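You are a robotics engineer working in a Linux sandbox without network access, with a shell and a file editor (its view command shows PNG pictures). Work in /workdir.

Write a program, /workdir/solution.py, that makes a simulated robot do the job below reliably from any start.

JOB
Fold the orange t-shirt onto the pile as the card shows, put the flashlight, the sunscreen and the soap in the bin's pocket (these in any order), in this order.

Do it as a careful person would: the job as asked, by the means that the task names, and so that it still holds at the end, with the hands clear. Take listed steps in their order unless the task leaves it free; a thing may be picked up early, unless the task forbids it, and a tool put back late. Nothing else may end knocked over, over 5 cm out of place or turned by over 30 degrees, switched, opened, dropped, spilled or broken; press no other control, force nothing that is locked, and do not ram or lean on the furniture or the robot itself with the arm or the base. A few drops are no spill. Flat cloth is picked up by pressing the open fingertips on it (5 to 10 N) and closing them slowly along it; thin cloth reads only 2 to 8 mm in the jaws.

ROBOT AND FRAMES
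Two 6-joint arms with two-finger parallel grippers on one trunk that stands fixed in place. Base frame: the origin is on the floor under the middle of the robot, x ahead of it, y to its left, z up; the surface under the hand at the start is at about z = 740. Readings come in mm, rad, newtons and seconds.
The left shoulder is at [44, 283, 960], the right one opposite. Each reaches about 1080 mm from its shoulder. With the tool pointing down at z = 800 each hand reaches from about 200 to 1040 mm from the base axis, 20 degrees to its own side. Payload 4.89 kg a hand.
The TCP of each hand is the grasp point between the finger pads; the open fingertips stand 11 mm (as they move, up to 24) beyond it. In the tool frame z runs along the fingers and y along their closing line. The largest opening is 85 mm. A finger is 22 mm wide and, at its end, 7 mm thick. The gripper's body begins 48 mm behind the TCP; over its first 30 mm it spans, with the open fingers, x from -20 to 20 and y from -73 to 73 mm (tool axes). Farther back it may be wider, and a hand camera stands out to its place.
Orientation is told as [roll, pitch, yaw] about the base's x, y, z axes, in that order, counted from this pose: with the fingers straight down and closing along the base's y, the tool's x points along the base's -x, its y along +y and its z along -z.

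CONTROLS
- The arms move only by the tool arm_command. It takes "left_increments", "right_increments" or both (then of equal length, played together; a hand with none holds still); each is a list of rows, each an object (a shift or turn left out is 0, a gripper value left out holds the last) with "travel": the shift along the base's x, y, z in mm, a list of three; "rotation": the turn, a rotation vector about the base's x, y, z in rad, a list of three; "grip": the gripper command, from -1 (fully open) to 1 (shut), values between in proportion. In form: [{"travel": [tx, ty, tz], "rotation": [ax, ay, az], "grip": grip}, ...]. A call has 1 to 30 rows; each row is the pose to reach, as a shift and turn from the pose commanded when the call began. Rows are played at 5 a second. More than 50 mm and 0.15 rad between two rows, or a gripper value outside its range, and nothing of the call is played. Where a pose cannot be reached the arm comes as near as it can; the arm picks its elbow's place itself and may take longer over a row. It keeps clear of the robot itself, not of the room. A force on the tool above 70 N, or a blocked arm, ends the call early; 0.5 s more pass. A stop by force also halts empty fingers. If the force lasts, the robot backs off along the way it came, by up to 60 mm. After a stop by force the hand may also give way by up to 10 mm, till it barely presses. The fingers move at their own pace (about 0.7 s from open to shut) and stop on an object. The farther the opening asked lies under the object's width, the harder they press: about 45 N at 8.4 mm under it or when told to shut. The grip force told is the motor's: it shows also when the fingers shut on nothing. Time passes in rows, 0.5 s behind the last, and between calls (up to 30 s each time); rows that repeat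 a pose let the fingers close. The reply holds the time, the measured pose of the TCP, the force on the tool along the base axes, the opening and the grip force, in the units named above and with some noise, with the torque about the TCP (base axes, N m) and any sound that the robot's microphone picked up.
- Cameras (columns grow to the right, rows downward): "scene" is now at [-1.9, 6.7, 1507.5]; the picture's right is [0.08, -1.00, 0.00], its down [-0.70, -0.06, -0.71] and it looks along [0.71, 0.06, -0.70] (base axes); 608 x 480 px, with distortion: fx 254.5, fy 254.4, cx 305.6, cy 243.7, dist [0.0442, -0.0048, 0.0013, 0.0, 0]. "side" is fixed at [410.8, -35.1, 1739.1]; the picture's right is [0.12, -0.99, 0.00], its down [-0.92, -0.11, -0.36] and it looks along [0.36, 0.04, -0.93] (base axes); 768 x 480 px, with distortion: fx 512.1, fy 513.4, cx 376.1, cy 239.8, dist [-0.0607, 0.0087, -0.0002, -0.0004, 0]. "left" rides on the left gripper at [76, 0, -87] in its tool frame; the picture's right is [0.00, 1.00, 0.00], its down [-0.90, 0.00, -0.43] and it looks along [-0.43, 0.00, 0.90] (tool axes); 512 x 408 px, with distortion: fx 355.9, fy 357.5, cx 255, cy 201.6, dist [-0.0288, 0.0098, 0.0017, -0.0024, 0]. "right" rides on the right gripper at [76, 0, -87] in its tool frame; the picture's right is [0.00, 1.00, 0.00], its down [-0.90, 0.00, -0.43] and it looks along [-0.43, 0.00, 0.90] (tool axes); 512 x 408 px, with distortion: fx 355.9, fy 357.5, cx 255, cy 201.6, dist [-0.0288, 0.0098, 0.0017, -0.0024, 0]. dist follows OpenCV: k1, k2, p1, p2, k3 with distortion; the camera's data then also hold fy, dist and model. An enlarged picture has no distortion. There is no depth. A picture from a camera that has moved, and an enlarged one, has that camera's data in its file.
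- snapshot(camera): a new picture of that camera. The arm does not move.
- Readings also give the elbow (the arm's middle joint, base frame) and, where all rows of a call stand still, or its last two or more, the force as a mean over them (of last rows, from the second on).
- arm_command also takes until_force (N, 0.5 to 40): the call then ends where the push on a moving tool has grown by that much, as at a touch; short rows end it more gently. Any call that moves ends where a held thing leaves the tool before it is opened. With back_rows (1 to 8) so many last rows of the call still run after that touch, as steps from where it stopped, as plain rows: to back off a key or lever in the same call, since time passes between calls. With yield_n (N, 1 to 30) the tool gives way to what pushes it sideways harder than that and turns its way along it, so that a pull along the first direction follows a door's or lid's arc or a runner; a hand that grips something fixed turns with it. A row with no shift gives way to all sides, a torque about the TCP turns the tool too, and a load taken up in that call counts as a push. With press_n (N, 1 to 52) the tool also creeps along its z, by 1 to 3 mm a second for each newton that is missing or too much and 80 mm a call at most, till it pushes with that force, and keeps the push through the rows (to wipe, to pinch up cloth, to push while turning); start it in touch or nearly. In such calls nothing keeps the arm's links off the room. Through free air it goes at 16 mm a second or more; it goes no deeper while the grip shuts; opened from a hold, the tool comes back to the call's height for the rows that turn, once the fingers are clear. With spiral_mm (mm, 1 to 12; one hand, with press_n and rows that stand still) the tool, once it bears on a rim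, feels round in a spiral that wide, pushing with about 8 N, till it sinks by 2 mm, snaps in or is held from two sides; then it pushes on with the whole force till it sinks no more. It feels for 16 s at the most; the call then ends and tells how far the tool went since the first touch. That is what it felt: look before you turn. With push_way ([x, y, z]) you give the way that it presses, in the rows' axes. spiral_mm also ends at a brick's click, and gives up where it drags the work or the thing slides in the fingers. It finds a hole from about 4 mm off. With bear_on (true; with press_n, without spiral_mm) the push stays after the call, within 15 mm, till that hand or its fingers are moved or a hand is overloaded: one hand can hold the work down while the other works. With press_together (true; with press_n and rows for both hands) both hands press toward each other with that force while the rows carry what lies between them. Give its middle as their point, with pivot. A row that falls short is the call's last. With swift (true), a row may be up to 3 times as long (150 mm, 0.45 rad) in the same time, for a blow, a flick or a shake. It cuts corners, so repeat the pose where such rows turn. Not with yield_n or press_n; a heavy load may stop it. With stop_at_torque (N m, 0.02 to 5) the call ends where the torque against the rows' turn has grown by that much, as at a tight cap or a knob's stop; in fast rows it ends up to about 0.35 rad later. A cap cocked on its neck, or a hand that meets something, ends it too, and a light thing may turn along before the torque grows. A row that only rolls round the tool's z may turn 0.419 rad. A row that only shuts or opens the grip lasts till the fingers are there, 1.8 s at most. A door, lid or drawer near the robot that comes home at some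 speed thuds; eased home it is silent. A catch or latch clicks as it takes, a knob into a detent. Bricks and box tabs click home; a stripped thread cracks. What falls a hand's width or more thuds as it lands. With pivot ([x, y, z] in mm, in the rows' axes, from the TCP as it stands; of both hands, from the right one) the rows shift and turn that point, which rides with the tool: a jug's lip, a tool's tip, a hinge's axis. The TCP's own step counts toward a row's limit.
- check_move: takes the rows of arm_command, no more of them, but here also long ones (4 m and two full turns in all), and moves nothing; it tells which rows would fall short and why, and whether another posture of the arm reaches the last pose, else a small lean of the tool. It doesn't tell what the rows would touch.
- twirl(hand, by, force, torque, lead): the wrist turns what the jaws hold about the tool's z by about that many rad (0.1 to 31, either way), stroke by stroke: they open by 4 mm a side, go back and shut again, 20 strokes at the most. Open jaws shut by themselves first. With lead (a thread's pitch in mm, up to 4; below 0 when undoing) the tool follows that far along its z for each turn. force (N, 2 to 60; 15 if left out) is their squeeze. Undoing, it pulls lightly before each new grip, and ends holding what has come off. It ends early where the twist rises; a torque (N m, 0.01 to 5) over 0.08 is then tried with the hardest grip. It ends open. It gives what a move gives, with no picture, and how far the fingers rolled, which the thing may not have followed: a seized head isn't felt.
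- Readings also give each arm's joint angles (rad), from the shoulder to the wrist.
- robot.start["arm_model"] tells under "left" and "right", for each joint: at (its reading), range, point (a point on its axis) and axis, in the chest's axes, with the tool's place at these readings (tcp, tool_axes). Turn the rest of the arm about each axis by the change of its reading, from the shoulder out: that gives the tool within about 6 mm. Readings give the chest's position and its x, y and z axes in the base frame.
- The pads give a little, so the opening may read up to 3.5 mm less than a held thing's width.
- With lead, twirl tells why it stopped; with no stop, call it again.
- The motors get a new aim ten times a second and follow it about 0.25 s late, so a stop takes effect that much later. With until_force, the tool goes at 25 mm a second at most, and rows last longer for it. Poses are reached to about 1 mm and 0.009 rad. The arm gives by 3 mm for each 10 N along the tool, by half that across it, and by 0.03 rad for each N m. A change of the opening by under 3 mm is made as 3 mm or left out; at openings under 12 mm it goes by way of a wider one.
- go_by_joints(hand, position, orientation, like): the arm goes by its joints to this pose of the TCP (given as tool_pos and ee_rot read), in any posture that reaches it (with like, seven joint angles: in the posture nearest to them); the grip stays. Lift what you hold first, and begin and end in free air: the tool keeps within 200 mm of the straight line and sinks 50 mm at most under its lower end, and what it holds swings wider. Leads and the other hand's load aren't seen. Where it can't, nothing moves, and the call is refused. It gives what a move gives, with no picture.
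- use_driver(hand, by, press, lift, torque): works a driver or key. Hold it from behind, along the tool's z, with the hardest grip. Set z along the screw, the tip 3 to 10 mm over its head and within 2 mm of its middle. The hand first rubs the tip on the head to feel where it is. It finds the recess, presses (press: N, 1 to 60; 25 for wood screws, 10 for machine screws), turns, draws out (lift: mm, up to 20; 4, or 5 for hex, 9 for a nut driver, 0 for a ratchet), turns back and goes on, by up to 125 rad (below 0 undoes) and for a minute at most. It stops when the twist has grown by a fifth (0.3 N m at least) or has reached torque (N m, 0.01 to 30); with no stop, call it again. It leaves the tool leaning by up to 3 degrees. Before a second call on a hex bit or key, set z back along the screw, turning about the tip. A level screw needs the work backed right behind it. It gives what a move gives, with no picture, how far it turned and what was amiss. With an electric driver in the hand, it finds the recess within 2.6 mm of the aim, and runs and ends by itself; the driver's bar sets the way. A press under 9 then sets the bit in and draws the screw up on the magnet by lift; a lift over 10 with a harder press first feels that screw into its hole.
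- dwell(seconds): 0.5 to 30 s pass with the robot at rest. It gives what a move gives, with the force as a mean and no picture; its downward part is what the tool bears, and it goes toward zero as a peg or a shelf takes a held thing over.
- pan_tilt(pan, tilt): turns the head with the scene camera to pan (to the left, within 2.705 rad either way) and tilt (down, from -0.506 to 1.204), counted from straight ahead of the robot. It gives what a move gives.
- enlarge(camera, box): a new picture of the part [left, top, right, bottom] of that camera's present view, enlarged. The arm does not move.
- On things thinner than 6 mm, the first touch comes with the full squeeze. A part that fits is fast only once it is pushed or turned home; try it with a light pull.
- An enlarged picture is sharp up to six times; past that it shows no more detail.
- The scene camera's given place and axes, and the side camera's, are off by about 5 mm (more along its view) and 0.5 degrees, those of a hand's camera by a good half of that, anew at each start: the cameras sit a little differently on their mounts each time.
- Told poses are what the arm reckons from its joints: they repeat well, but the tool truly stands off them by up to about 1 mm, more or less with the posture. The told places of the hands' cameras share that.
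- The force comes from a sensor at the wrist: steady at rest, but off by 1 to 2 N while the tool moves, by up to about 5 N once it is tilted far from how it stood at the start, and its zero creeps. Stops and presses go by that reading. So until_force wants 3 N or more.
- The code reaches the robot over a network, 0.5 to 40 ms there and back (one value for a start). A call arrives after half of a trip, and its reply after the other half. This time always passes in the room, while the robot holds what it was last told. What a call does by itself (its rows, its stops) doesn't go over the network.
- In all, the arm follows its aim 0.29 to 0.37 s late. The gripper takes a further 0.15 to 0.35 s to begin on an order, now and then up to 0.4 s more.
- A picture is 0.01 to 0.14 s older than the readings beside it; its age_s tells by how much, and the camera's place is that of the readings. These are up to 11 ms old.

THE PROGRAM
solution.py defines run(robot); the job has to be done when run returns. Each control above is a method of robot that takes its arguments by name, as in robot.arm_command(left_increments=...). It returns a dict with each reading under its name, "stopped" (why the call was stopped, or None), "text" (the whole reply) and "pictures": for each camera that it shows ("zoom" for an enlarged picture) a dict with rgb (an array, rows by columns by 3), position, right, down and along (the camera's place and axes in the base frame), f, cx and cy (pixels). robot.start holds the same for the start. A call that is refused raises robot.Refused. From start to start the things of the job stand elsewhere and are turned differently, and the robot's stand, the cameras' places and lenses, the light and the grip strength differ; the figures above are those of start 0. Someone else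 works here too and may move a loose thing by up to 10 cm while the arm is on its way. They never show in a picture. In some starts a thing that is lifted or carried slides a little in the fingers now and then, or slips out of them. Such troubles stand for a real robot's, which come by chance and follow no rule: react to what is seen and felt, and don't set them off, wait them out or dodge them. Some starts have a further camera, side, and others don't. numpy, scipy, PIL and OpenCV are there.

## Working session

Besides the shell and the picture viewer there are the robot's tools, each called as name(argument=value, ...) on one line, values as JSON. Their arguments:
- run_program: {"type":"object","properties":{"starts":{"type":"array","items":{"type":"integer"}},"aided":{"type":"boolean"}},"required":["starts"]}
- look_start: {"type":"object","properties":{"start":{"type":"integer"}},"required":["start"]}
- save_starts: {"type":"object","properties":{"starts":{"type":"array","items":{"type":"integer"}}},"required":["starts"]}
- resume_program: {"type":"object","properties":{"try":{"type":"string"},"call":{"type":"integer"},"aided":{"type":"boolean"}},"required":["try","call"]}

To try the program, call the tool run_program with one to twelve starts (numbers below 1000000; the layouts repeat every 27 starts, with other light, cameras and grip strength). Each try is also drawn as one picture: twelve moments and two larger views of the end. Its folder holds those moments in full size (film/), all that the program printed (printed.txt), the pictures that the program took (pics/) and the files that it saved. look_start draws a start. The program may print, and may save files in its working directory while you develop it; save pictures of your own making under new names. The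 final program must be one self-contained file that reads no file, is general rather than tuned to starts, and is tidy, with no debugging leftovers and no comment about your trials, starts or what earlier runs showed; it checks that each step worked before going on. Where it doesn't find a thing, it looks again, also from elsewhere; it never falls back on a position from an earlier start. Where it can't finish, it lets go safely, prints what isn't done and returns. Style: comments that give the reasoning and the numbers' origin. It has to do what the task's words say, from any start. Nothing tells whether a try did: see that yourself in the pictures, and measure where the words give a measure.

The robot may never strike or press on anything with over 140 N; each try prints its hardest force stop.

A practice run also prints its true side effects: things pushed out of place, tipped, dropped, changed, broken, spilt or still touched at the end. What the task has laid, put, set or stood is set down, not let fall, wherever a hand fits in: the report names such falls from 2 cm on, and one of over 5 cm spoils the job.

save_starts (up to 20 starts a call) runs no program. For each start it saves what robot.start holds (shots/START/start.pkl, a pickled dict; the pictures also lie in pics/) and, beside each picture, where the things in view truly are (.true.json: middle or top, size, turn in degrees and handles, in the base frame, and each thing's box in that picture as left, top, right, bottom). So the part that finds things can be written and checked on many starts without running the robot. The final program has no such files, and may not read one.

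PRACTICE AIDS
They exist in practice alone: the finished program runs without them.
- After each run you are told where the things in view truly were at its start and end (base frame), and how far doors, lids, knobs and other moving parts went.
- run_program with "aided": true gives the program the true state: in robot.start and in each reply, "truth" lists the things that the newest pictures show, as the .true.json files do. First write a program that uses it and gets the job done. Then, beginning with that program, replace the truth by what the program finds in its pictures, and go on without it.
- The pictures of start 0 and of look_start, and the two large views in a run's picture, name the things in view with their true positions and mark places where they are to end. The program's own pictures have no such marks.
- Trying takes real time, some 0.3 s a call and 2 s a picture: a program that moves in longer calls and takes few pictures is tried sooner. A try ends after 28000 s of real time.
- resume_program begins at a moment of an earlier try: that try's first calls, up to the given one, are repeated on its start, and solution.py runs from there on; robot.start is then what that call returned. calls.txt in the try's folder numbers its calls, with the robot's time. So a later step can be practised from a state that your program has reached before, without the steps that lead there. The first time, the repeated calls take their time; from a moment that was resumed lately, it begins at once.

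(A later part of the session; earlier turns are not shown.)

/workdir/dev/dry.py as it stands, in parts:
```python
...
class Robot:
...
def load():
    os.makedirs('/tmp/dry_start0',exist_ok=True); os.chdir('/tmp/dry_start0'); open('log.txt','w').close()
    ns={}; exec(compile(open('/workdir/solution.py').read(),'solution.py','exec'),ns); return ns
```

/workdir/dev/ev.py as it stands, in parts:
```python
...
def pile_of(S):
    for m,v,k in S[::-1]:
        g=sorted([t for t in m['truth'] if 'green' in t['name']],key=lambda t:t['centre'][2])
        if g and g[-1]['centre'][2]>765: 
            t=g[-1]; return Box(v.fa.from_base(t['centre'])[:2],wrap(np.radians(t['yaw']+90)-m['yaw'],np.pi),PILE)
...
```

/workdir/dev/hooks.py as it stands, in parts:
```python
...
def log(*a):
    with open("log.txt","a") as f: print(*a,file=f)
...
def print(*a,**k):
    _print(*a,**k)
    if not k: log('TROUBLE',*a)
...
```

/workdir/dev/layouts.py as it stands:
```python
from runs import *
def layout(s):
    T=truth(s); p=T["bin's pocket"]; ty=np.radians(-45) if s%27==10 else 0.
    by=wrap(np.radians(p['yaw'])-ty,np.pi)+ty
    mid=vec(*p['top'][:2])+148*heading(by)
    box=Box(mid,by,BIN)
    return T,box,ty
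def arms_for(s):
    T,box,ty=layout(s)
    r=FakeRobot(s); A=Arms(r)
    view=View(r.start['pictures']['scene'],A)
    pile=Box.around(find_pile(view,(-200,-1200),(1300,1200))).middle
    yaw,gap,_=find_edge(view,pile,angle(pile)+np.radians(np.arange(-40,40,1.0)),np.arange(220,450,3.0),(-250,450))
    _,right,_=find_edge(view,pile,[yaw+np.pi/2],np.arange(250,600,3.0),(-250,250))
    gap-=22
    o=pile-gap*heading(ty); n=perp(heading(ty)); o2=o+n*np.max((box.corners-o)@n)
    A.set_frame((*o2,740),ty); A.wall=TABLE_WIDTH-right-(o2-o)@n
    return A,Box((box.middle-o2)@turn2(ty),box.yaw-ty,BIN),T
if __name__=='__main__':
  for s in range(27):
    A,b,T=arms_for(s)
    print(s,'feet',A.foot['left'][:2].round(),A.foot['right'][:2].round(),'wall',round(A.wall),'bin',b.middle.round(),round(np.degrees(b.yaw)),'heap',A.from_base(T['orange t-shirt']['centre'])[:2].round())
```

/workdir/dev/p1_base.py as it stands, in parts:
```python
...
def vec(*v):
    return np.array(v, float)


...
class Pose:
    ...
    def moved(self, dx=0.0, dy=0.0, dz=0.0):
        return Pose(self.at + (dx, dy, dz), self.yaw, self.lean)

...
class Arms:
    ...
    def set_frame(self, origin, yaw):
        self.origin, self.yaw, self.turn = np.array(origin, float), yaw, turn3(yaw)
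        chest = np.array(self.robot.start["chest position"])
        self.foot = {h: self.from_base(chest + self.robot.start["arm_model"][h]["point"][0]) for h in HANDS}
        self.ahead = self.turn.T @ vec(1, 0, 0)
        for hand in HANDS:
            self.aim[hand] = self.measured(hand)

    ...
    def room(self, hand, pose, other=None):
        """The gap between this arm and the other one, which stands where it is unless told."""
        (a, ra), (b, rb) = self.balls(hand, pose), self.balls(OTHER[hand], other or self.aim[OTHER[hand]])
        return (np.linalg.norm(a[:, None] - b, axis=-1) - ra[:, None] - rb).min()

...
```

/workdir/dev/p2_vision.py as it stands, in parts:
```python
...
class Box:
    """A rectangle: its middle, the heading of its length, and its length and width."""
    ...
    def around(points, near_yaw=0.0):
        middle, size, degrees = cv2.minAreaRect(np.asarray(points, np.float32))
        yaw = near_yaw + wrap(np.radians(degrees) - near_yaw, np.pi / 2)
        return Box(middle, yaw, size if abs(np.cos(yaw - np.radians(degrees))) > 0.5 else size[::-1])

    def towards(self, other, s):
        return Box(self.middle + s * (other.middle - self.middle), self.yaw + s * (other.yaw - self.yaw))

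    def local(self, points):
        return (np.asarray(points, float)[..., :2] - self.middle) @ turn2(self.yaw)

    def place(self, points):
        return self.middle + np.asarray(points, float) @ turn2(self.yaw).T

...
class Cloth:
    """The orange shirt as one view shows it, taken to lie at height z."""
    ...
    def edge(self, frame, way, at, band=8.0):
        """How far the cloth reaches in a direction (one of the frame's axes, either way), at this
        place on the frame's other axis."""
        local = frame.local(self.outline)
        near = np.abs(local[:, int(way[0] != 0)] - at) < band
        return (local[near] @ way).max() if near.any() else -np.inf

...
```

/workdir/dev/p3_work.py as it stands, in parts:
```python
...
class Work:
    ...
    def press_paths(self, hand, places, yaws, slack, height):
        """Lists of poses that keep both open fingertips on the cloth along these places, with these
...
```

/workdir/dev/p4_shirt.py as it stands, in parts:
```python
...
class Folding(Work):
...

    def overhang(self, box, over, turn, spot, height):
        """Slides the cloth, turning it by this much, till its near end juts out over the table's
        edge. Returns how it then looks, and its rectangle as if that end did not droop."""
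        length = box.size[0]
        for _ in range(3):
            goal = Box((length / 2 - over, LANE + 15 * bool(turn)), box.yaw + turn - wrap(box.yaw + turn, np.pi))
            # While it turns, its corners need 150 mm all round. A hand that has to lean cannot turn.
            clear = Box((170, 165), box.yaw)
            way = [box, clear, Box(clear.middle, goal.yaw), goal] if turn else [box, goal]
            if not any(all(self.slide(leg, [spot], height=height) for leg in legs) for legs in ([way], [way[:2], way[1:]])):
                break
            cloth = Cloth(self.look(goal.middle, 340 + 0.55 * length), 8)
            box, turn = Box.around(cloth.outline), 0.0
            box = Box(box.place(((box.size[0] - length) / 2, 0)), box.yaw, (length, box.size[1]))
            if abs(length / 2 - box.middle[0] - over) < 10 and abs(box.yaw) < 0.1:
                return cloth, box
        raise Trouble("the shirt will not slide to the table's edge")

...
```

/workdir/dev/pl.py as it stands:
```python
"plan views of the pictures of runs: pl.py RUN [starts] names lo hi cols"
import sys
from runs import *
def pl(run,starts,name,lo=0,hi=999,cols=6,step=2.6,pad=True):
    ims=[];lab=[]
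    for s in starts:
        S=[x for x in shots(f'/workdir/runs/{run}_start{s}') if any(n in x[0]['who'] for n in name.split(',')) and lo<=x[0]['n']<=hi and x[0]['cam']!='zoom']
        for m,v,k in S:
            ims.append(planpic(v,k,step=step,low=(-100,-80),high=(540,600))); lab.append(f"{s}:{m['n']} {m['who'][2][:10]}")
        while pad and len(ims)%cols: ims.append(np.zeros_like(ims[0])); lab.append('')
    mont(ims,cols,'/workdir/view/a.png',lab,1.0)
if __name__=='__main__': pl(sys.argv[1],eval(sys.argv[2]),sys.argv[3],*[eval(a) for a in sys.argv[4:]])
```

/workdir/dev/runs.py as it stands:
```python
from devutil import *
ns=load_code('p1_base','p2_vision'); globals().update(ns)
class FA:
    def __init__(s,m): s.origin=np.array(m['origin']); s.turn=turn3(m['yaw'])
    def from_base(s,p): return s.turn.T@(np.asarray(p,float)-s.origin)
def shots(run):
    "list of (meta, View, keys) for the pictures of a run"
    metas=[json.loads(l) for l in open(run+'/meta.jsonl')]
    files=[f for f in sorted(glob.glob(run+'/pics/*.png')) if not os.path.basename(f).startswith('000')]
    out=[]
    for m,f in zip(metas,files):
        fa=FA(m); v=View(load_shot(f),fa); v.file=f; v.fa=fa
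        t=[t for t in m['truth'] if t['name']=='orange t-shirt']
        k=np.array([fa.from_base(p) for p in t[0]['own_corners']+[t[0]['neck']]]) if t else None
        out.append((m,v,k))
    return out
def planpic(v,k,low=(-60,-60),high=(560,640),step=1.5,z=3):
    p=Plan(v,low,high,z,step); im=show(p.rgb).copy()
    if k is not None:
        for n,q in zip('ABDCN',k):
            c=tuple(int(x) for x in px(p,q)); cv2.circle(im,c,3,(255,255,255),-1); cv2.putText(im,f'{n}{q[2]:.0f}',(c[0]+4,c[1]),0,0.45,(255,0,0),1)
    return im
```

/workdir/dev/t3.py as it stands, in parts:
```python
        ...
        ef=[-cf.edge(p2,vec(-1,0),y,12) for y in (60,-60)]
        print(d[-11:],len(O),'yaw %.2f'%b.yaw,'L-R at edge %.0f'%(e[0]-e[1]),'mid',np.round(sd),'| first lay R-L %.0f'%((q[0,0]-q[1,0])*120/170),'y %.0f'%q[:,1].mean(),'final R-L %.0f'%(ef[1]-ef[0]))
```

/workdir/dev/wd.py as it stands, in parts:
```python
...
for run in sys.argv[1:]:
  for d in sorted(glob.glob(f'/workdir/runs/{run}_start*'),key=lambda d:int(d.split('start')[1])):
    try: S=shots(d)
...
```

View /workdir/view/a.png

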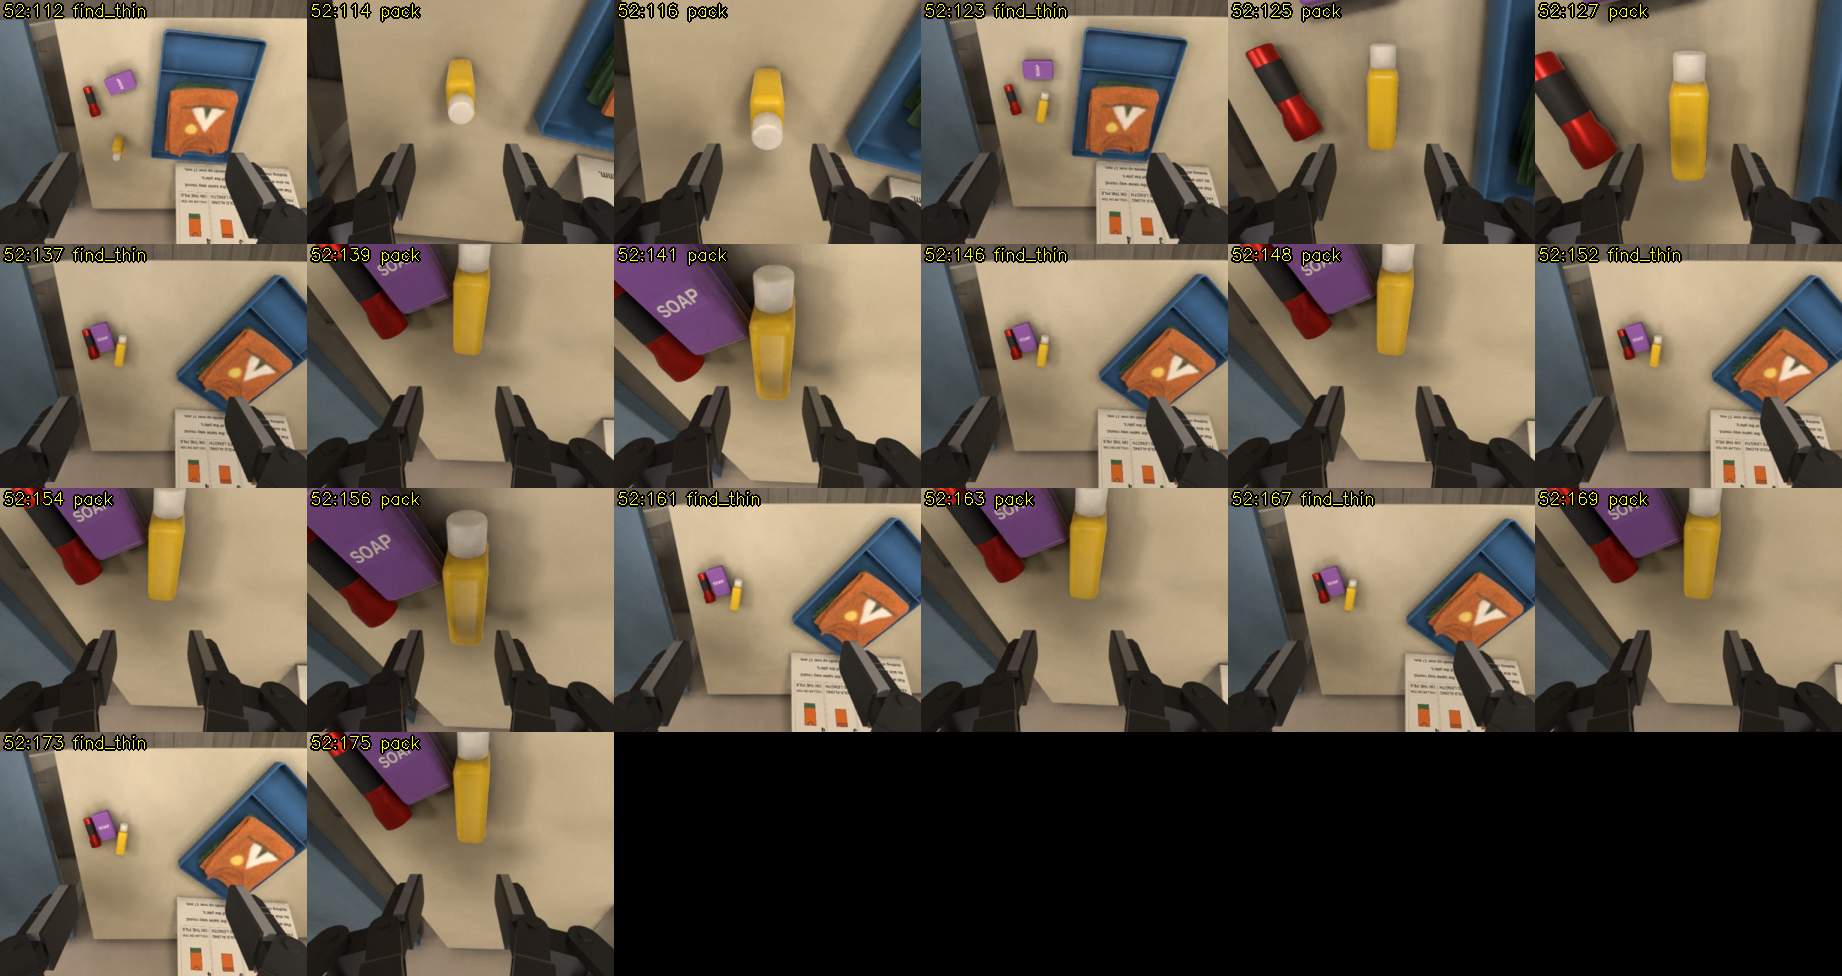

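```bash
cd /workdir/runs; ls 022_start52 | head -20; ls 022_start52/film; grep -l "left the tool" */log.txt | head -30; grep -h "left the tool" */log.txt | cut -c1-260 | head -30; grep -i -h -E "fell|fall|drop|side" 022_start{45,47,52}/*.txt | grep -v "fold_side\|TROUBLE" | cut -c1-250 | head
```

```text
calls.txt
film
film.png
log.txt
meta.jsonl
pics
printed.txt
solution.py
00_0s.png
01_22s.png
02_44s.png
03_63s.png
04_80s.png
05_98s.png
06_130s.png
07_159s.png
08_192s.png
09_227s.png
10_283s.png
11_331s.png
008_start5/log.txt
020_start5/log.txt
022_start45/log.txt
022_start47/log.txt
022_start52/log.txt
[37] arm_ main real=666 t=78.5 L[ 28. 141.   5.] y0.7 l0.40 F[1.2 0.2 0.1] w84.9 STOP stopped in row 1 (left hand): the held thing left the tool; the commanded pose is now the measured one
[251] arm_ put_away<pack<do real=3611 t=482.4 R[ 181. -368.  118.] y0.3 l0.00 F[-0.1  0.7 -0.9] w40.0 STOP stopped in row 11 (right hand): the held thing left the tool; the commanded pose is now the measured one
[150] arm_ put_away<pack<do real=2389 t=283.9 R[ 137. -419.   61.] y-0.7 l0.00 F[-0.2 -0.7  0.8] w40.5 STOP stopped in row 7 (right hand): the held thing left the tool; the commanded pose is now the measured one
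[210] arm_ put_away<pack<do real=3682 t=418.2 R[ 334. -447.  101.] y0.4 l0.10 F[-0.1  0.7  0.1] w14.4 STOP stopped in row 5 (right hand): the held thing left the tool; the commanded pose is now the measured one
[119] arm_ put_away<pack<do real=2351 t=227.1 R[ 238. -369.  102.] y0.1 l0.10 F[ 0.1 -0.3  0.2] w14.0 STOP stopped in row 7 (right hand): the held thing left the tool; the commanded pose is now the measured one
the fingers met something beside the sunscreen
the fingers met something beside the sunscreen
the fingers met something beside the sunscreen
the fingers met something beside the sunscreen
```

```bash
cd /workdir/dev; python3 ev3.py 022 "[40,42,43,45,47,49,51,52,53]" 3 2>&1 | cut -c1-250; for s in 40 42 43 45 47 49 51 52 53; do echo == $s $(grep -E "hanging|setback|collar|relief" ../runs/022_start$s/log.txt | head -9 | tr -d '\n' | cut -c1-420); done
```

```text
40 corn [[-106, 97], [-104, -86], [103, 100], [109, -74]] neck [75. -4.] top 36.0 seen [1. 4.] 3.7 [221. 199.] print [-44.  11.] h [10. 23. 34. 35.]
42 corn [[-116, 88], [-103, -85], [96, 94], [102, -77]] neck [86.  9.] top 35.0 seen [-6.  1.] 4.1 [211. 185.] print [-35.   8.] h [14. 24. 29. 34.]
43 corn [[-109, 93], [-106, -90], [86, -84], [87, 90]] neck [98. -2.] top 35.0 seen [-6.  3.] 0.0 [221. 185.] print [-24.  15.] h [10. 18. 28. 30.]
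45 corn [[-121, 83], [-109, -87], [76, 98], [91, -76]] neck [75.  3.] top 36.0 seen [-20.   1.] 4.2 [210. 192.] print [-42.   1.] h [14. 20. 28. 32.]
47 corn [[-112, 83], [-102, -100], [69, 107], [96, -63]] neck [85.  8.] top 38.0 seen [-4.  1.] 4.3 [216. 200.] print [-30.  -2.] h [12. 23. 29. 41.]
49 corn [[-122, 76], [-95, -98], [88, 78], [113, -78]] neck [82. 10.] top 42.0 seen [-8. -3.] 5.8 [218. 186.] print [-44.  -1.] h [12. 20. 30. 34.]
51 corn [[-105, -77], [-105, 94], [102, -81], [108, 94]] neck [84. -9.] top 35.0 seen [-2.  3.] -0.3 [215. 183.] print [-31.   0.] h [17. 26. 32. 34.]
52 corn [[-119, 79], [-107, -93], [77, 106], [90, -90]] neck [93.  4.] top 43.0 seen [-10.   4.] 3.9 [228. 196.] print [-35.  10.] h [12. 22. 30. 38.]
53 corn [[-113, 95], [-104, -89], [97, 99], [99, -77]] neck [80.  3.] top 40.0 seen [-5.  5.] 2.7 [219. 190.] print [-40.   8.] h [14. 30. 35. 40.]
== 40 collar [253.6 -0.8] [304.1 128.4] collar [261.7 15.9] [312. 145.2] hanging -5.5 -17.4 setback -13.0 [-15. -5.3 131.1 135. ] setback 2.0 [ -3.7 4.1 148.9 149.2] setback 11.0 [ 4.5 13.3 157.2 157.4] relief 5930 [25.5 36. 36. ]
== 42 collar [244. -3.] [381.5 128. ] collar [240. 4.] [377.5 135. ] hanging -10.5 -17.2 setback -13.0 [-19.1 -4.3 140.5 141.8] setback -2.0 [ -9.9 2. 155.5 155.9] setback 8.0 [ 0.2 12. 165.6 166. ] relief 7725 [25.5 30. 31.5]
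== 43 collar [246. -5.] [370.1 126. ] collar [244. 6.] [368.1 137. ] hanging -5.2 0.9 setback -25.0 [-22.5 -20.5 135.5 147.5] setback -12.0 [ -4.5 -3.5 156.5 168.5] setback 5.0 [ 10.5 10.5 171.5 182.6] relief 7734 [19.5 27. 28.5]
== 45 collar [264. 7.] [374.3 138. ] collar [242. 24.] [352.3 155. ] hanging 3.0 18.7 setback -25.0 [-19.8 -10.9 130.7 136.2] setback -16.0 [ -8. -3.2 151.8 156.3] setback 5.0 [ 1.6 9.9 167.9 170.3] relief 5784 [21. 28.5 43.5]
== 47 collar [226. -5.] [382.5 121. ] collar [224. 11.] [380.5 137. ] hanging -9.5 2.4 setback -22.0 [-16.1 -4.3 123.9 129. ] setback 0.0 [ -2.2 4.4 144.8 149.6] setback 6.0 [ 3.8 10.4 150.8 155. ] relief 6717 [24. 30. 37.5]
== 49 collar [254.4 13.7] [310.7 144.7] collar [248.4 24.6] [304.9 155.7] hanging -9.5 12.2 setback -20.0 [-14.4 -5.5 131.2 135.7] setback 2.0 [ -6.2 19.4 151.8 153. ] setback 7.0 [ -2.1 23.5 156.9 157.1] relief 5143 [19.5 31.5 33. ]
== 51 collar [246. 12.] [291.9 141. ] collar [246. 30.4] [291.9 159.4] hanging 2.5 -20.7 setback -31.0 [-26.1 -16.3 123.2 133.6] setback 4.0 [ 3.5 3.6 151.2 160.6] setback 11.0 [ 9.5 10.6 157.2 166.7] relief 7413 [25.5 33. 34.5]
== 52 collar [252.8 9.8] [373.5 135.1] collar [244.8 17.7] [365.6 143.1] hanging -12.8 -16.7 setback -25.0 [-44.7 -27. 127. 133.7] setback -27.0 [-26.5 -8.9 149. 152.7] setback 1.0 [ -2.5 12. 172.3 174.8] relief 6412 [21. 31.5 33. ]
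== 53 collar [246.4 -3.4] [346.1 128.8] collar [242.3 -4.3] [342.1 127.9] hanging -11.0 -22.9 setback -12.0 [-16.7 -5.9 132.2 133.2] setback 0.0 [ -5.8 3.1 144.1 144.2] setback 5.0 [ -0.8 8.1 149.1 149.2] relief 7124 [30. 36. 37.5]
```

View /workdir/view/a.png

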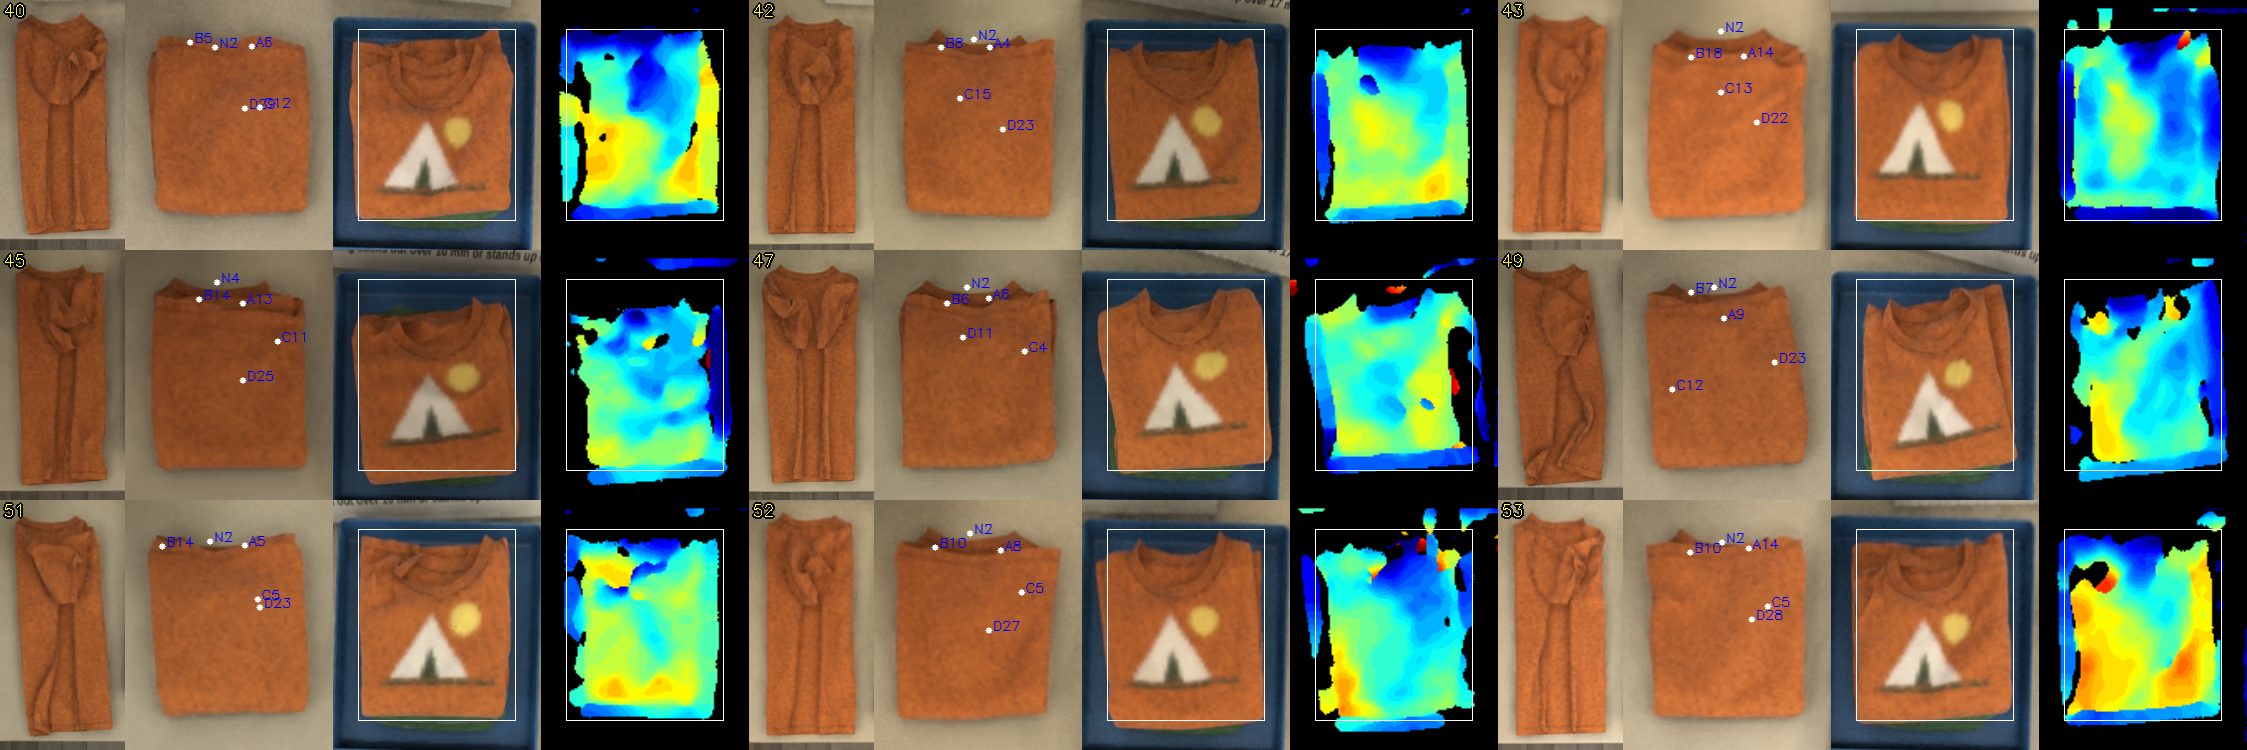

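```bash
cd /workdir/dev; cat ev.py | head -30 | cut -c1-220; cat > sk.py <<'EOF'
"skew on the pile against what was seen before"
import sys,re
from ev import *
rows=[]
for run,gain in (('021',1.0),('022',0.3)):
  for d in sorted(glob.glob(f'/workdir/runs/{run}_start*'),key=lambda d:int(d.split('start')[1])):
    S=shots(d); L=open(d+'/log.txt').read()
    h=re.search(r'hanging (\S+) (\S+)',L)
    if not h: continue
    a,s=float(h.group(1)),float(h.group(2))
    i=next(i for i,x in enumerate(S) if x[0]['cam']=='zoom')
    pre=[x for x in S[:i] if x[0]['who'][2]=='overhang'][-1]
    c=Cloth(pre[1],8); b=Box.around(c.outline)
    def mid(c,b,al): 
        l,r=[c.edge(b,vec(0,q),al) for q in (1,-1)]; return round((l-r)/2),round(l+r)
    e=[mid(c,b,al) for al in (-b.size[0]/2+35,-b.size[0]/2+70,b.size[0]/2-35)]
    j=next((j for j in range(i,len(S)) if any(n in S[j][0]['who'] for n in ('is_neat','misfit'))),None)
    if j is None: continue
    pile=pile_of(S[:j+1]); c2=Cloth(S[j][1],58); b2=Box.around(c2.outline,pile.yaw); x0=pile.local(b2.middle)[0]
    f=[mid(c2,pile,x0+al) for al in (65,-75)]
    # hands at the last close-up
    z=[x for x in S[i:j] if x[0]['cam']=='zoom'][-1][0]['hands']; hl,hr=pile.local(z['left']),pile.local(z['right'])
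    hy=(hl[1]+hr[1])/2; lead=hl[0]-hr[0]
    fold=[-c2.edge(pile,vec(-1,0),y) for y in (55,-55)]
    print(run,d.split('start')[1].rjust(2),'yaw %.2f'%b.yaw,'ends',e,'a %.1f s %.1f'%(a,s),'h %.1f lead %.1f'%(hy,lead),'far,near',f,'fold L-R %.0f'%(fold[0]-fold[1]),'skew %.1f'%np.degrees(b2.yaw-pile.yaw))
    rows.append((a,s,lead,hy,e[0][0],e[2][0],f[0][0],f[1][0],fold[0]-fold[1],np.degrees(b2.yaw-pile.yaw),b.yaw))
R=np.array(rows); np.set_printoptions(precision=2,suppress=True)
def fit(y,*cols):
    A=np.column_stack([np.ones(len(R))]+[R[:,c] for c in cols]); k=np.linalg.lstsq(A,y,rcond=None)[0]; return k,round((A@k-y).std(),2)
print('far-h ~1,end',fit(R[:,6]-R[:,3],4),' ~a,lead',fit(R[:,6]-R[:,3],0,2),fit(R[:,6]-R[:,3],0,2,4))
print('near-h ~a,lead',fit(R[:,7]-R[:,3],0,2),'+s',fit(R[:,7]-R[:,3],0,2,1))
print('fold ~a,lead,s',fit(R[:,8],0,2,1),fit(R[:,8],0,2))
print('skew ~a,lead',fit(R[:,9],0,2),'+s',fit(R[:,9],0,2,1),'+yaw',fit(R[:,9],0,2,1,10))
EOF
python3 sk.py
```

```text
"final state in the top green shirt's frame, from the truth, with a stereo height map"
import sys
from runs import *
np.set_printoptions(precision=0,suppress=True,linewidth=200)
def pile_of(S):
    for m,v,k in S[::-1]:
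        g=sorted([t for t in m['truth'] if 'green' in t['name']],key=lambda t:t['centre'][2])
        if g and g[-1]['centre'][2]>765: 
            t=g[-1]; return Box(v.fa.from_base(t['centre'])[:2],wrap(np.radians(t['yaw']+90)-m['yaw'],np.pi),PILE)
def heights(views,box,zs=np.arange(36,110,1.5),step=2.0):
    u,w=np.meshgrid(np.arange(140,-140,-step),np.arange(125,-125,-step),indexing='ij'); xy=box.place(np.stack([u,w],-1))
    G=[]
    for v in views:
        g=np.log(v.rgb[...,:2].mean(-1).astype(np.float32)+4); G.append(cv2.GaussianBlur(g,(0,0),0.8)-cv2.GaussianBlur(g,(0,0),6))
    O=[Tints(v.rgb) for v in views]; O=[(~(t.green|t.bin_blue)).astype(np.float32) for t in O]
    sc=[];oo=[]
    bl=lambda a:cv2.GaussianBlur(a,(0,0),3.0)
    for z in zs:
        P=[v.project(np.dstack([xy,np.full(u.shape,z)])).astype(np.float32) for v in views]
        I=[cv2.remap(g,p[...,0],p[...,1],cv2.INTER_LINEAR) for g,p in zip(G,P)]
        oo.append(np.min([cv2.remap(o,p[...,0],p[...,1],cv2.INTER_LINEAR) for o,p in zip(O,P)],0))
        s=0;n=0
        for a,b in itertools.combinations(I,2):
            s=s+bl(a*b)/np.sqrt(bl(a*a)*bl(b*b)+1e-9); n+=1
        sc.append(cv2.GaussianBlur(s/n,(0,0),1.5))
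    sc=np.array(sc); k=sc.argmax(0); h=zs[k]; ok=(np.take_along_axis(np.array(oo),k[None],0)[0]>0.5)&(sc.max(0)>0.45)
    return h,ok,u,w
def ev(run,starts):
    ims=[];lab=[]
    for s in starts:
021  0 yaw -0.09 ends [(1, 185), (0, 187), (-1, 182)] a 0.0 s -5.9 h 2.8 lead -0.4 far,near [(1, 185), (4, 183)] fold L-R 0 skew 0.0
021  1 yaw 0.00 ends [(0, 184), (0, 188), (5, 178)] a 3.0 s -14.6 h -8.7 lead 13.4 far,near [(-8, 189), (7, 177)] fold L-R 9 skew -3.8
021  2 yaw -0.02 ends [(0, 174), (0, 178), (1, 174)] a 6.0 s -7.9 h -2.8 lead 5.7 far,near [(-9, 182), (8, 173)] fold L-R 1 skew -4.6
021  3 yaw 0.00 ends [(0, 186), (-1, 188), (0, 186)] a -10.5 s -5.8 h -3.9 lead -1.0 far,near [(-2, 189), (-5, 188)] fold L-R -4 skew 1.5
021  5 yaw -0.01 ends [(0, 180), (-1, 178), (-4, 172)] a -6.5 s 2.6 h -0.8 lead -4.6 far,near [(4, 189), (-5, 181)] fold L-R -4 skew 2.0
021  7 yaw 0.00 ends [(1, 180), (1, 180), (-2, 170)] a -1.0 s -7.1 h -1.7 lead 5.0 far,near [(4, 186), (6, 170)] fold L-R 1 skew 1.2
021 11 yaw 0.00 ends [(0, 182), (1, 184), (-2, 186)] a 12.0 s -0.3 h -5.6 lead 2.4 far,near [(4, 185), (12, 181)] fold L-R 1 skew -4.1
021 12 yaw 0.00 ends [(-1, 178), (1, 178), (1, 178)] a 0.0 s -21.7 h 2.4 lead 20.4 far,near [(2, 180), (15, 180)] fold L-R 7 skew -4.4
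021 14 yaw -0.06 ends [(2, 210), (-2, 208), (0, 194)] a -1.2 s -6.8 h 4.4 lead 5.0 far,near [(2, 219), (9, 197)] fold L-R 5 skew -1.8
021 17 yaw -0.02 ends [(0, 188), (0, 190), (-1, 182)] a 3.2 s -24.0 h -0.2 lead 21.7 far,near [(4, 203), (20, 185)] fold L-R 9 skew -2.7
022 40 yaw 0.00 ends [(0, 184), (0, 188), (-1, 182)] a -5.5 s -17.4 h 0.3 lead 6.5 far,near [(6, 194), (5, 187)] fold L-R -9 skew 3.7
022 42 yaw -0.05 ends [(0, 183), (0, 181), (0, 177)] a -10.5 s -17.2 h 1.6 lead 3.6 far,near [(5, 183), (-2, 177)] fold L-R -9 skew 4.1
022 43 yaw -0.08 ends [(3, 183), (1, 183), (2, 184)] a -5.2 s 0.9 h 2.2 lead -1.9 far,near [(6, 180), (4, 180)] fold L-R 3 skew 0.0
022 45 yaw -0.04 ends [(3, 178), (2, 181), (1, 183)] a 3.0 s 18.7 h -4.3 lead -8.1 far,near [(5, 192), (-2, 184)] fold L-R -8 skew 4.2
022 47 yaw 0.00 ends [(0, 180), (0, 184), (0, 180)] a -9.5 s 2.4 h 0.5 lead -1.4 far,near [(6, 199), (-9, 190)] fold L-R -8 skew 4.3
022 49 yaw -0.07 ends [(-4, 169), (-3, 179), (0, 188)] a -9.5 s 12.2 h 2.6 lead -4.6 far,near [(-2, 174), (-7, 181)] fold L-R -13 skew 5.8
022 51 yaw 0.00 ends [(4, 174), (3, 180), (-1, 184)] a 2.5 s -20.7 h -8.3 lead 5.6 far,near [(3, 179), (3, 176)] fold L-R 2 skew -0.3
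022 52 yaw 0.00 ends [(0, 190), (0, 186), (-3, 180)] a -12.8 s -16.7 h 7.2 lead 4.1 far,near [(8, 197), (0, 186)] fold L-R -3 skew 3.9
022 53 yaw -0.02 ends [(-1, 182), (1, 182), (0, 180)] a -11.0 s -22.9 h 2.7 lead 5.9 far,near [(6, 184), (3, 188)] fold L-R -8 skew 2.7
far-h ~1,end (array([2.28, 1.39]), np.float64(3.9))  ~a,lead (array([ 3.82,  0.17, -0.12]), np.float64(4.4)) (array([ 2.56,  0.03, -0.04,  1.33]), np.float64(3.89))
near-h ~a,lead (array([4.25, 0.91, 0.56]), np.float64(2.37)) +s (array([ 4.13,  0.99,  0.36, -0.14]), np.float64(2.21))
fold ~a,lead,s (array([-2.17,  0.38,  0.53,  0.04]), np.float64(3.81)) (array([-2.2 ,  0.4 ,  0.47]), np.float64(3.82))
skew ~a,lead (array([ 0.5 , -0.31, -0.19]), np.float64(1.64)) +s (array([ 0.52, -0.32, -0.16,  0.02]), np.float64(1.64)) +yaw (array([ 0.75, -0.32, -0.17,  0.02,  7.31]), np.float64(1.62))
```

```bash
cd /workdir/dev; cat > sh2.py <<'EOF'
from dry import *
import layouts
for s in (7,13,14,17,21,22,24):
    ns=load(); Box=ns['Box']; A0,b,T=layouts.arms_for(s)
    r=Robot(s,None); w=ns['Job'](r); A=w.arms; A.set_frame(A0.origin,A0.yaw); A.wall=A0.wall; w.bin=Box(b.middle,b.yaw,ns['BIN'])
    out=[]
    for y in (250,240,230,220,210,200,190,180):
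        fr=Box((41,y),(275-y)/430)
        o=[]
        for spots in ([(44,-60),(330,-20)],[(26,-74),(330,-20)]):
            steps=[fr.towards(Box((22,122)),t) for t in np.linspace(0,1,5)]; yaws=np.array([q.yaw for q in steps])
            R=w.press_paths('right',[q.place(spots[0]) for q in steps],yaws,np.pi/2,0); L=w.press_paths('left',[q.place(spots[1]) for q in steps],yaws,np.pi/2,0)
            ok=next(((rr,l) for rr in R[:16] for l in L[::2] if all(A.room('left',l[k].moved(dz=a),rr[k].moved(dz=bb))>8 for k,a,bb in ((0,22,0),(0,0,0),(0,65,65),(-1,0,0)))),None)
            o.append('%s'%('l%.1f'%(np.linalg.norm(ok[0][0].lean)) if ok else 'room' if R else ' no '))
        out.append('%d '%y+' '.join(o[:2]))
    print('%2d'%s,A.foot['right'][:2].round(),'bin',b.middle.round(),round(b.yaw,2),' | '.join(out))
EOF
python3 sh2.py; grep -E "pinch<turn_in" ../runs/022_start4[18]/log.txt | grep -v touch | grep -v travel | head -8 | cut -c1-220
```

```text
 7 [-564. -610.] bin [ 248. -159.] -0.14 250  no  l0.7 | 240 l0.8 l0.6 | 230 l0.7 l0.5 | 220 l0.6 l0.5 | 210 l0.6 l0.4 | 200 l0.5 l0.4 | 190 l0.5 l0.4 | 180 l0.5 l0.4
13 [-520. -642.] bin [ 229. -159.] 0.14 250 l0.6 l0.5 | 240 l0.5 l0.4 | 230 l0.5 l0.4 | 220 l0.5 l0.4 | 210 l0.5 l0.4 | 200 l0.4 l0.3 | 190 l0.4 l0.3 | 180 l0.4 l0.3
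14 [-518. -700.] bin [ 238. -174.] -0.23 250  no   no  | 240  no   no  | 230  no   no  | 220  no  l0.8 | 210  no  l0.7 | 200  no  l0.6 | 190 l0.7 l0.6 | 180 l0.7 l0.6
17 [-513. -643.] bin [ 250. -139.] 0.03 250  no  l0.7 | 240 l0.5 l0.6 | 230 l0.5 l0.6 | 220 l0.6 l0.5 | 210 l0.5 l0.5 | 200 l0.5 l0.4 | 190 l0.4 l0.4 | 180 l0.4 l0.4
21 [-504. -660.] bin [ 277. -146.] 0.07 250 l0.7 l0.5 | 240 l0.7 l0.5 | 230 l0.5 l0.4 | 220 l0.5 l0.4 | 210 l0.5 l0.4 | 200 l0.5 l0.3 | 190 l0.4 l0.3 | 180 l0.4 l0.3
22 [-521. -641.] bin [ 254. -174.] 0.23 250 l0.6 l0.5 | 240 l0.5 l0.4 | 230 l0.5 l0.4 | 220 l0.5 l0.4 | 210 l0.5 l0.4 | 200 l0.4 l0.3 | 190 l0.4 l0.3 | 180 l0.4 l0.3
24 [-524. -649.] bin [ 274. -146.] -0.07 250 l0.7 l0.5 | 240 l0.7 l0.5 | 230 l0.6 l0.5 | 220 l0.6 l0.4 | 210 l0.6 l0.4 | 200 l0.5 l0.4 | 190 l0.5 l0.3 | 180 l0.4 l0.3
../runs/022_start41/log.txt:[38] arm_ pinch<turn_in<fold_side real=957 t=83.6 L[361.  97.   7.] y0.1 l0.25 F[-0.9  0.4  2.9] w3.2 R[74. 92.  9.] y0.2 l0.60 F[0.7 0.8 3.5] w2.9
../runs/022_start41/log.txt:[47] arm_ pinch<turn_in<fold_side real=1063 t=100.4 L[ 46. 368.   3.] y0.1 l0.01 F[ 0.9 -0.7  4.6] w3.6
../runs/022_start41/log.txt:[52] arm_ pinch<turn_in<fold_side real=1138 t=110.0 L[321. 444.   4.] y0.1 l0.00 F[ 0.6 -0.4  2.9] w1.6
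../runs/022_start41/log.txt:[226] arm_ pinch<turn_in<fold_side real=3777 t=463.1 L[353. 121.   6.] y0.0 l0.25 F[-0.2 -0.3  3.1] w3.6 R[ 66. 108.   8.] y0.2 l0.50 F[1.3 0.7 2.8] w2.9
../runs/022_start41/log.txt:[235] arm_ pinch<turn_in<fold_side real=3897 t=481.4 L[ 51. 366.   3.] y0.0 l0.00 F[ 0.1 -1.4  5.8] w4.4
../runs/022_start41/log.txt:[240] arm_ pinch<turn_in<fold_side real=3959 t=491.4 L[353. 435.   5.] y0.0 l0.05 F[-0.4 -1.7  4.7] w4.0
../runs/022_start48/log.txt:[38] arm_ pinch<turn_in<fold_side real=961 t=81.6 L[366. 118.   7.] y0.1 l0.30 F[-0.1 -0.1  2.8] w3.1 R[ 78. 106.   8.] y0.1 l0.55 F[0.7 0.4 3.5] w3.1
../runs/022_start48/log.txt:[47] arm_ pinch<turn_in<fold_side real=1060 t=97.3 L[ 47. 372.   2.] y0.1 l0.00 F[-0.5 -0.5  4.6] w3.9
```

```bash
cd /workdir/dev; python3 pl.py 022 "[45,49,51]" spread,shift,fold_in 30 80 7 2.7
```

```text
(no output)
```

View /workdir/view/a.png

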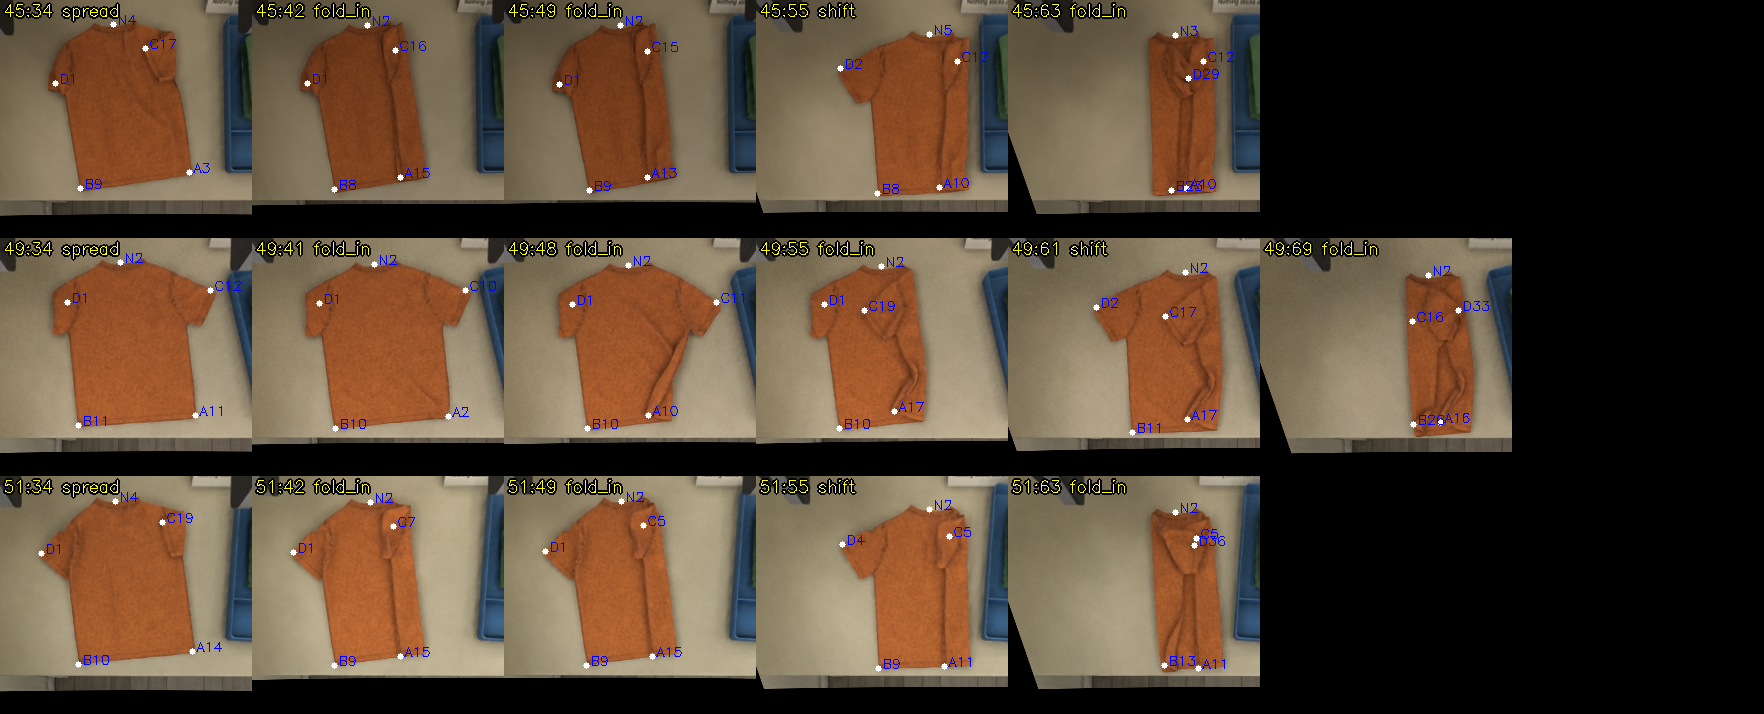

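```bash
cd /workdir/dev; grep -v "TRUTH\|  box\|  body" ../runs/022_start49/log.txt | sed -n '/^\[34\]/,/^\[56\]/p' | cut -c1-210
```

```text
[34] snap picture<look<spread real=850 t=73.3
  lie 146836.0 (array([ 41.9, 222.4]), 0.13)
[35] arm_ travel<travel<pinch real=855 t=76.4 L[370.  33.  12.] y0.1 l0.35 F[-0.1 -0.3  0.4] w29.9 R[74. 85. 13.] y0.1 l0.65 F[2.1 0.3 0.8] w29.7
[36] arm_ touch<pinch<turn_in real=864 t=77.7 R[75. 85.  8.] y0.1 l0.65 F[1.6 0.2 2.9] w29.7 STOP touch
[37] arm_ touch<pinch<turn_in real=873 t=79.0 L[370.  33.   5.] y0.1 l0.35 F[-0.3  0.2  2.1] w29.9 STOP touch
[38] arm_ pinch<turn_in<fold_side real=887 t=80.7 L[370.  33.   6.] y0.1 l0.35 F[-0.1  0.6  3. ] w0.0 R[75. 84.  8.] y0.1 l0.65 F[2.1 0.8 3.6] w2.4
TROUBLE folding a side: the left hand has no hold of the shirt
[39] arm_ let_go<fold_side<<genexpr> real=900 t=83.0 L[369.  33.  49.] y0.1 l0.35 F[-0.2 -0.4 -0.2] w49.9 R[74. 84. 53.] y0.1 l0.65 F[1.4 0.3 0.8] w50.4
[40] arm_ travel<travel<look real=903 t=85.7 L[ 81. 251. 514.] y0.0 l0.06 F[-0.6 -0.1  0.5] w84.7 R[  18. -647.  400.] y0.0 l0.01 F[-0.3  0.2  0.4] w50.4
[41] snap picture<look<fold_in real=905 t=85.7
[42] arm_ travel<travel<pinch real=909 t=88.0 L[68. 82. 12.] y0.1 l0.00 F[ 0.1 -0.5  0.8] w29.7
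[43] arm_ touch<pinch<turn_in real=918 t=89.4 L[69. 82.  2.] y0.1 l0.00 F[-0.4 -0.3  3.5] w29.7 STOP touch
[44] arm_ pinch<turn_in<fold_side real=932 t=90.8 L[69. 82.  3.] y0.1 l0.00 F[-0.3  0.8  4.9] w3.3
[45] arm_ carry<turn_in<fold_side real=954 t=93.1 L[ 71. 208.  11.] y0.1 l0.00 F[-0.5  0.1  1.4] w3.3
[46] arm_ let_go<turn_in<fold_side real=968 t=95.5 L[ 71. 214.  56.] y0.1 l0.00 F[-0.1  0.1  0.3] w50.4
[47] arm_ travel<travel<look real=969 t=97.4 L[ 81. 251. 513.] y0.0 l0.06 F[-0.2  0.1  0.2] w85.1
[48] snap picture<look<fold_in real=971 t=97.4
[49] arm_ travel<travel<pinch real=976 t=99.8 L[353.  29.  12.] y0.1 l0.00 F[ 0.1 -0.5  0.7] w29.9
[50] arm_ touch<pinch<turn_in real=988 t=101.2 L[353.  29.   2.] y0.1 l0.00 F[-0.1  0.1  2.6] w29.9 STOP touch
[51] arm_ pinch<turn_in<fold_side real=1003 t=102.7 L[353.  29.   3.] y0.1 l0.00 F[-0.2  0.9  4.4] w2.0
[52] arm_ carry<turn_in<fold_side real=1040 t=106.6 L[334. 302.  11.] y0.1 l0.00 F[-0.6  0.1  0.9] w2.0
[53] arm_ let_go<turn_in<fold_side real=1052 t=108.9 L[333. 307.  55.] y0.1 l0.00 F[-0.7 -0.1  0.3] w49.9
[54] arm_ travel<travel<look real=1055 t=110.8 L[ 82. 251. 513.] y0.0 l0.07 F[-0.1 -0.1  0.3] w85.1
[55] snap picture<look<fold_in real=1057 t=110.8
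[56] arm_ travel<travel<slide real=1062 t=114.1 L[372. 240.   9.] y0.1 l0.10 F[-0.6  0.4  0.2] w85.1 R[ 90. 178.  16.] y0.5 l0.50 F[1.5 0.7 0.6] w85.1
```

```bash
cd /workdir/dev; python3 pl.py 022 "[41,46,47,48]" find_shirt,take_lowest,take_hem,lay_out,spread 72 260 11 3.8 False; for s in 41 46 47 48; do echo == $s; grep -B1 TROUBLE ../runs/022_start$s/log.txt | grep -v "^--" | cut -c1-110 | head -14; done
```

```text
== 41
  box [174.7 145.5] 0.179 [425.1 202.1]
TROUBLE the shirt will not slide to the table's edge; starting again
  tip [ 78. 258.] [0.7 0.7] to keys [240. 433. 248. 117.  73.]
TROUBLE the right hand cannot get at the shirt; starting again
[100] arm_ pinch<pinch_tip<take_hem real=1909 t=203.2 L[367. 273.   0.] y0.4 l0.00 F[-0.6 -0.   3.2] w0.0
TROUBLE the left hand has no hold of the shirt; starting again
[106] arm_ pinch<pinch_tip<take_hem real=1977 t=213.5 L[366. 264.   0.] y0.3 l0.00 F[-0.2 -1.2  3.3] w0.4
TROUBLE the left hand has no hold of the shirt; starting again
[112] arm_ pinch<pinch_tip<take_hem real=2059 t=224.2 L[371. 258.   0.] y0.2 l0.00 F[-0.5 -2.   3.8] w0.0
TROUBLE the left hand has no hold of the shirt; starting again
[118] arm_ pinch<pinch_tip<take_hem real=2119 t=234.9 L[373. 253.   0.] y0.1 l0.00 F[-1.  -0.5  3.6] w0.0
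TROUBLE the left hand has no hold of the shirt; starting again
[124] arm_ pinch<pinch_tip<take_hem real=2212 t=245.1 L[371. 252.   0.] y0.1 l0.00 F[1.5 4.3 3.6] w0.4
TROUBLE the left hand has no hold of the shirt; starting again
== 46
   TRUTH [[57.0, 188.0, 18.0], [17.0, 318.0, 2.0], [311.0, 421.0, 1.0], [401.0, 203.0, 7.0], [462.0, 282.0, 2.
TROUBLE the sides will not stay in; starting again
  lie 97320.0 None
TROUBLE the shirt does not lie face down with its hem nearest; starting again
  tip [234. 386.] [1.  0.2] to keys [142. 115.   3. 189.  95.]
TROUBLE the right hand cannot get at the shirt; starting again
  lie 101656.0 None
TROUBLE the shirt does not lie face down with its hem nearest; starting again
[261] arm_ travel<travel real=4145 t=533.3 R[ -36. -558.  400.] y0.0 l0.01 F[ 0.7  0.4 -0.6] w85.1
TROUBLE not done: the shirt is not folded neatly on the pile
== 47
  misfit False
TROUBLE the shirt on the pile is not neat enough; folding it again
[201] arm_ let_go<take_hem<spread real=3664 t=405.3 R[250.  39.  80.] y2.4 l0.70 F[-0.4  0.3 -1.3] w49.6
TROUBLE the hem is not to be found; starting again
[210] arm_ put_away<pack<do real=3682 t=418.2 R[ 334. -447.  101.] y0.4 l0.10 F[-0.1  0.7  0.1] w14.4 STOP sto
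TROUBLE the sunscreen is not in the fingers
[251] arm_ travel<travel real=3792 t=483.7 R[   9. -492.  400.] y0.0 l0.01 F[-0.2  0.7  0.4] w85.1
TROUBLE not done: the shirt is not folded neatly on the pile
== 48
  box [173.  143.7] 0.111 [425.6 190.4]
TROUBLE the shirt will not slide to the table's edge; starting again
[152] arm_ let_go<take_hem<spread real=3011 t=325.6 R[250.  41.  79.] y1.4 l0.69 F[1.3 0.3 1.1] w50.4
TROUBLE the hem is not to be found; starting again
  lie 95196.0 None
TROUBLE the shirt does not lie face down with its hem nearest; starting again
  tip [ 26. 302.] [0.9 0.4] to keys [195. 225. 467.  16. 261.]
TROUBLE the right hand cannot get at the shirt; starting again
[238] arm_ travel<travel real=3764 t=491.3 R[   6. -665.  402.] y-0.0 l0.00 F[ 0.   0.2 -0.1] w85.1
TROUBLE not done: the shirt is not folded neatly on the pile
```

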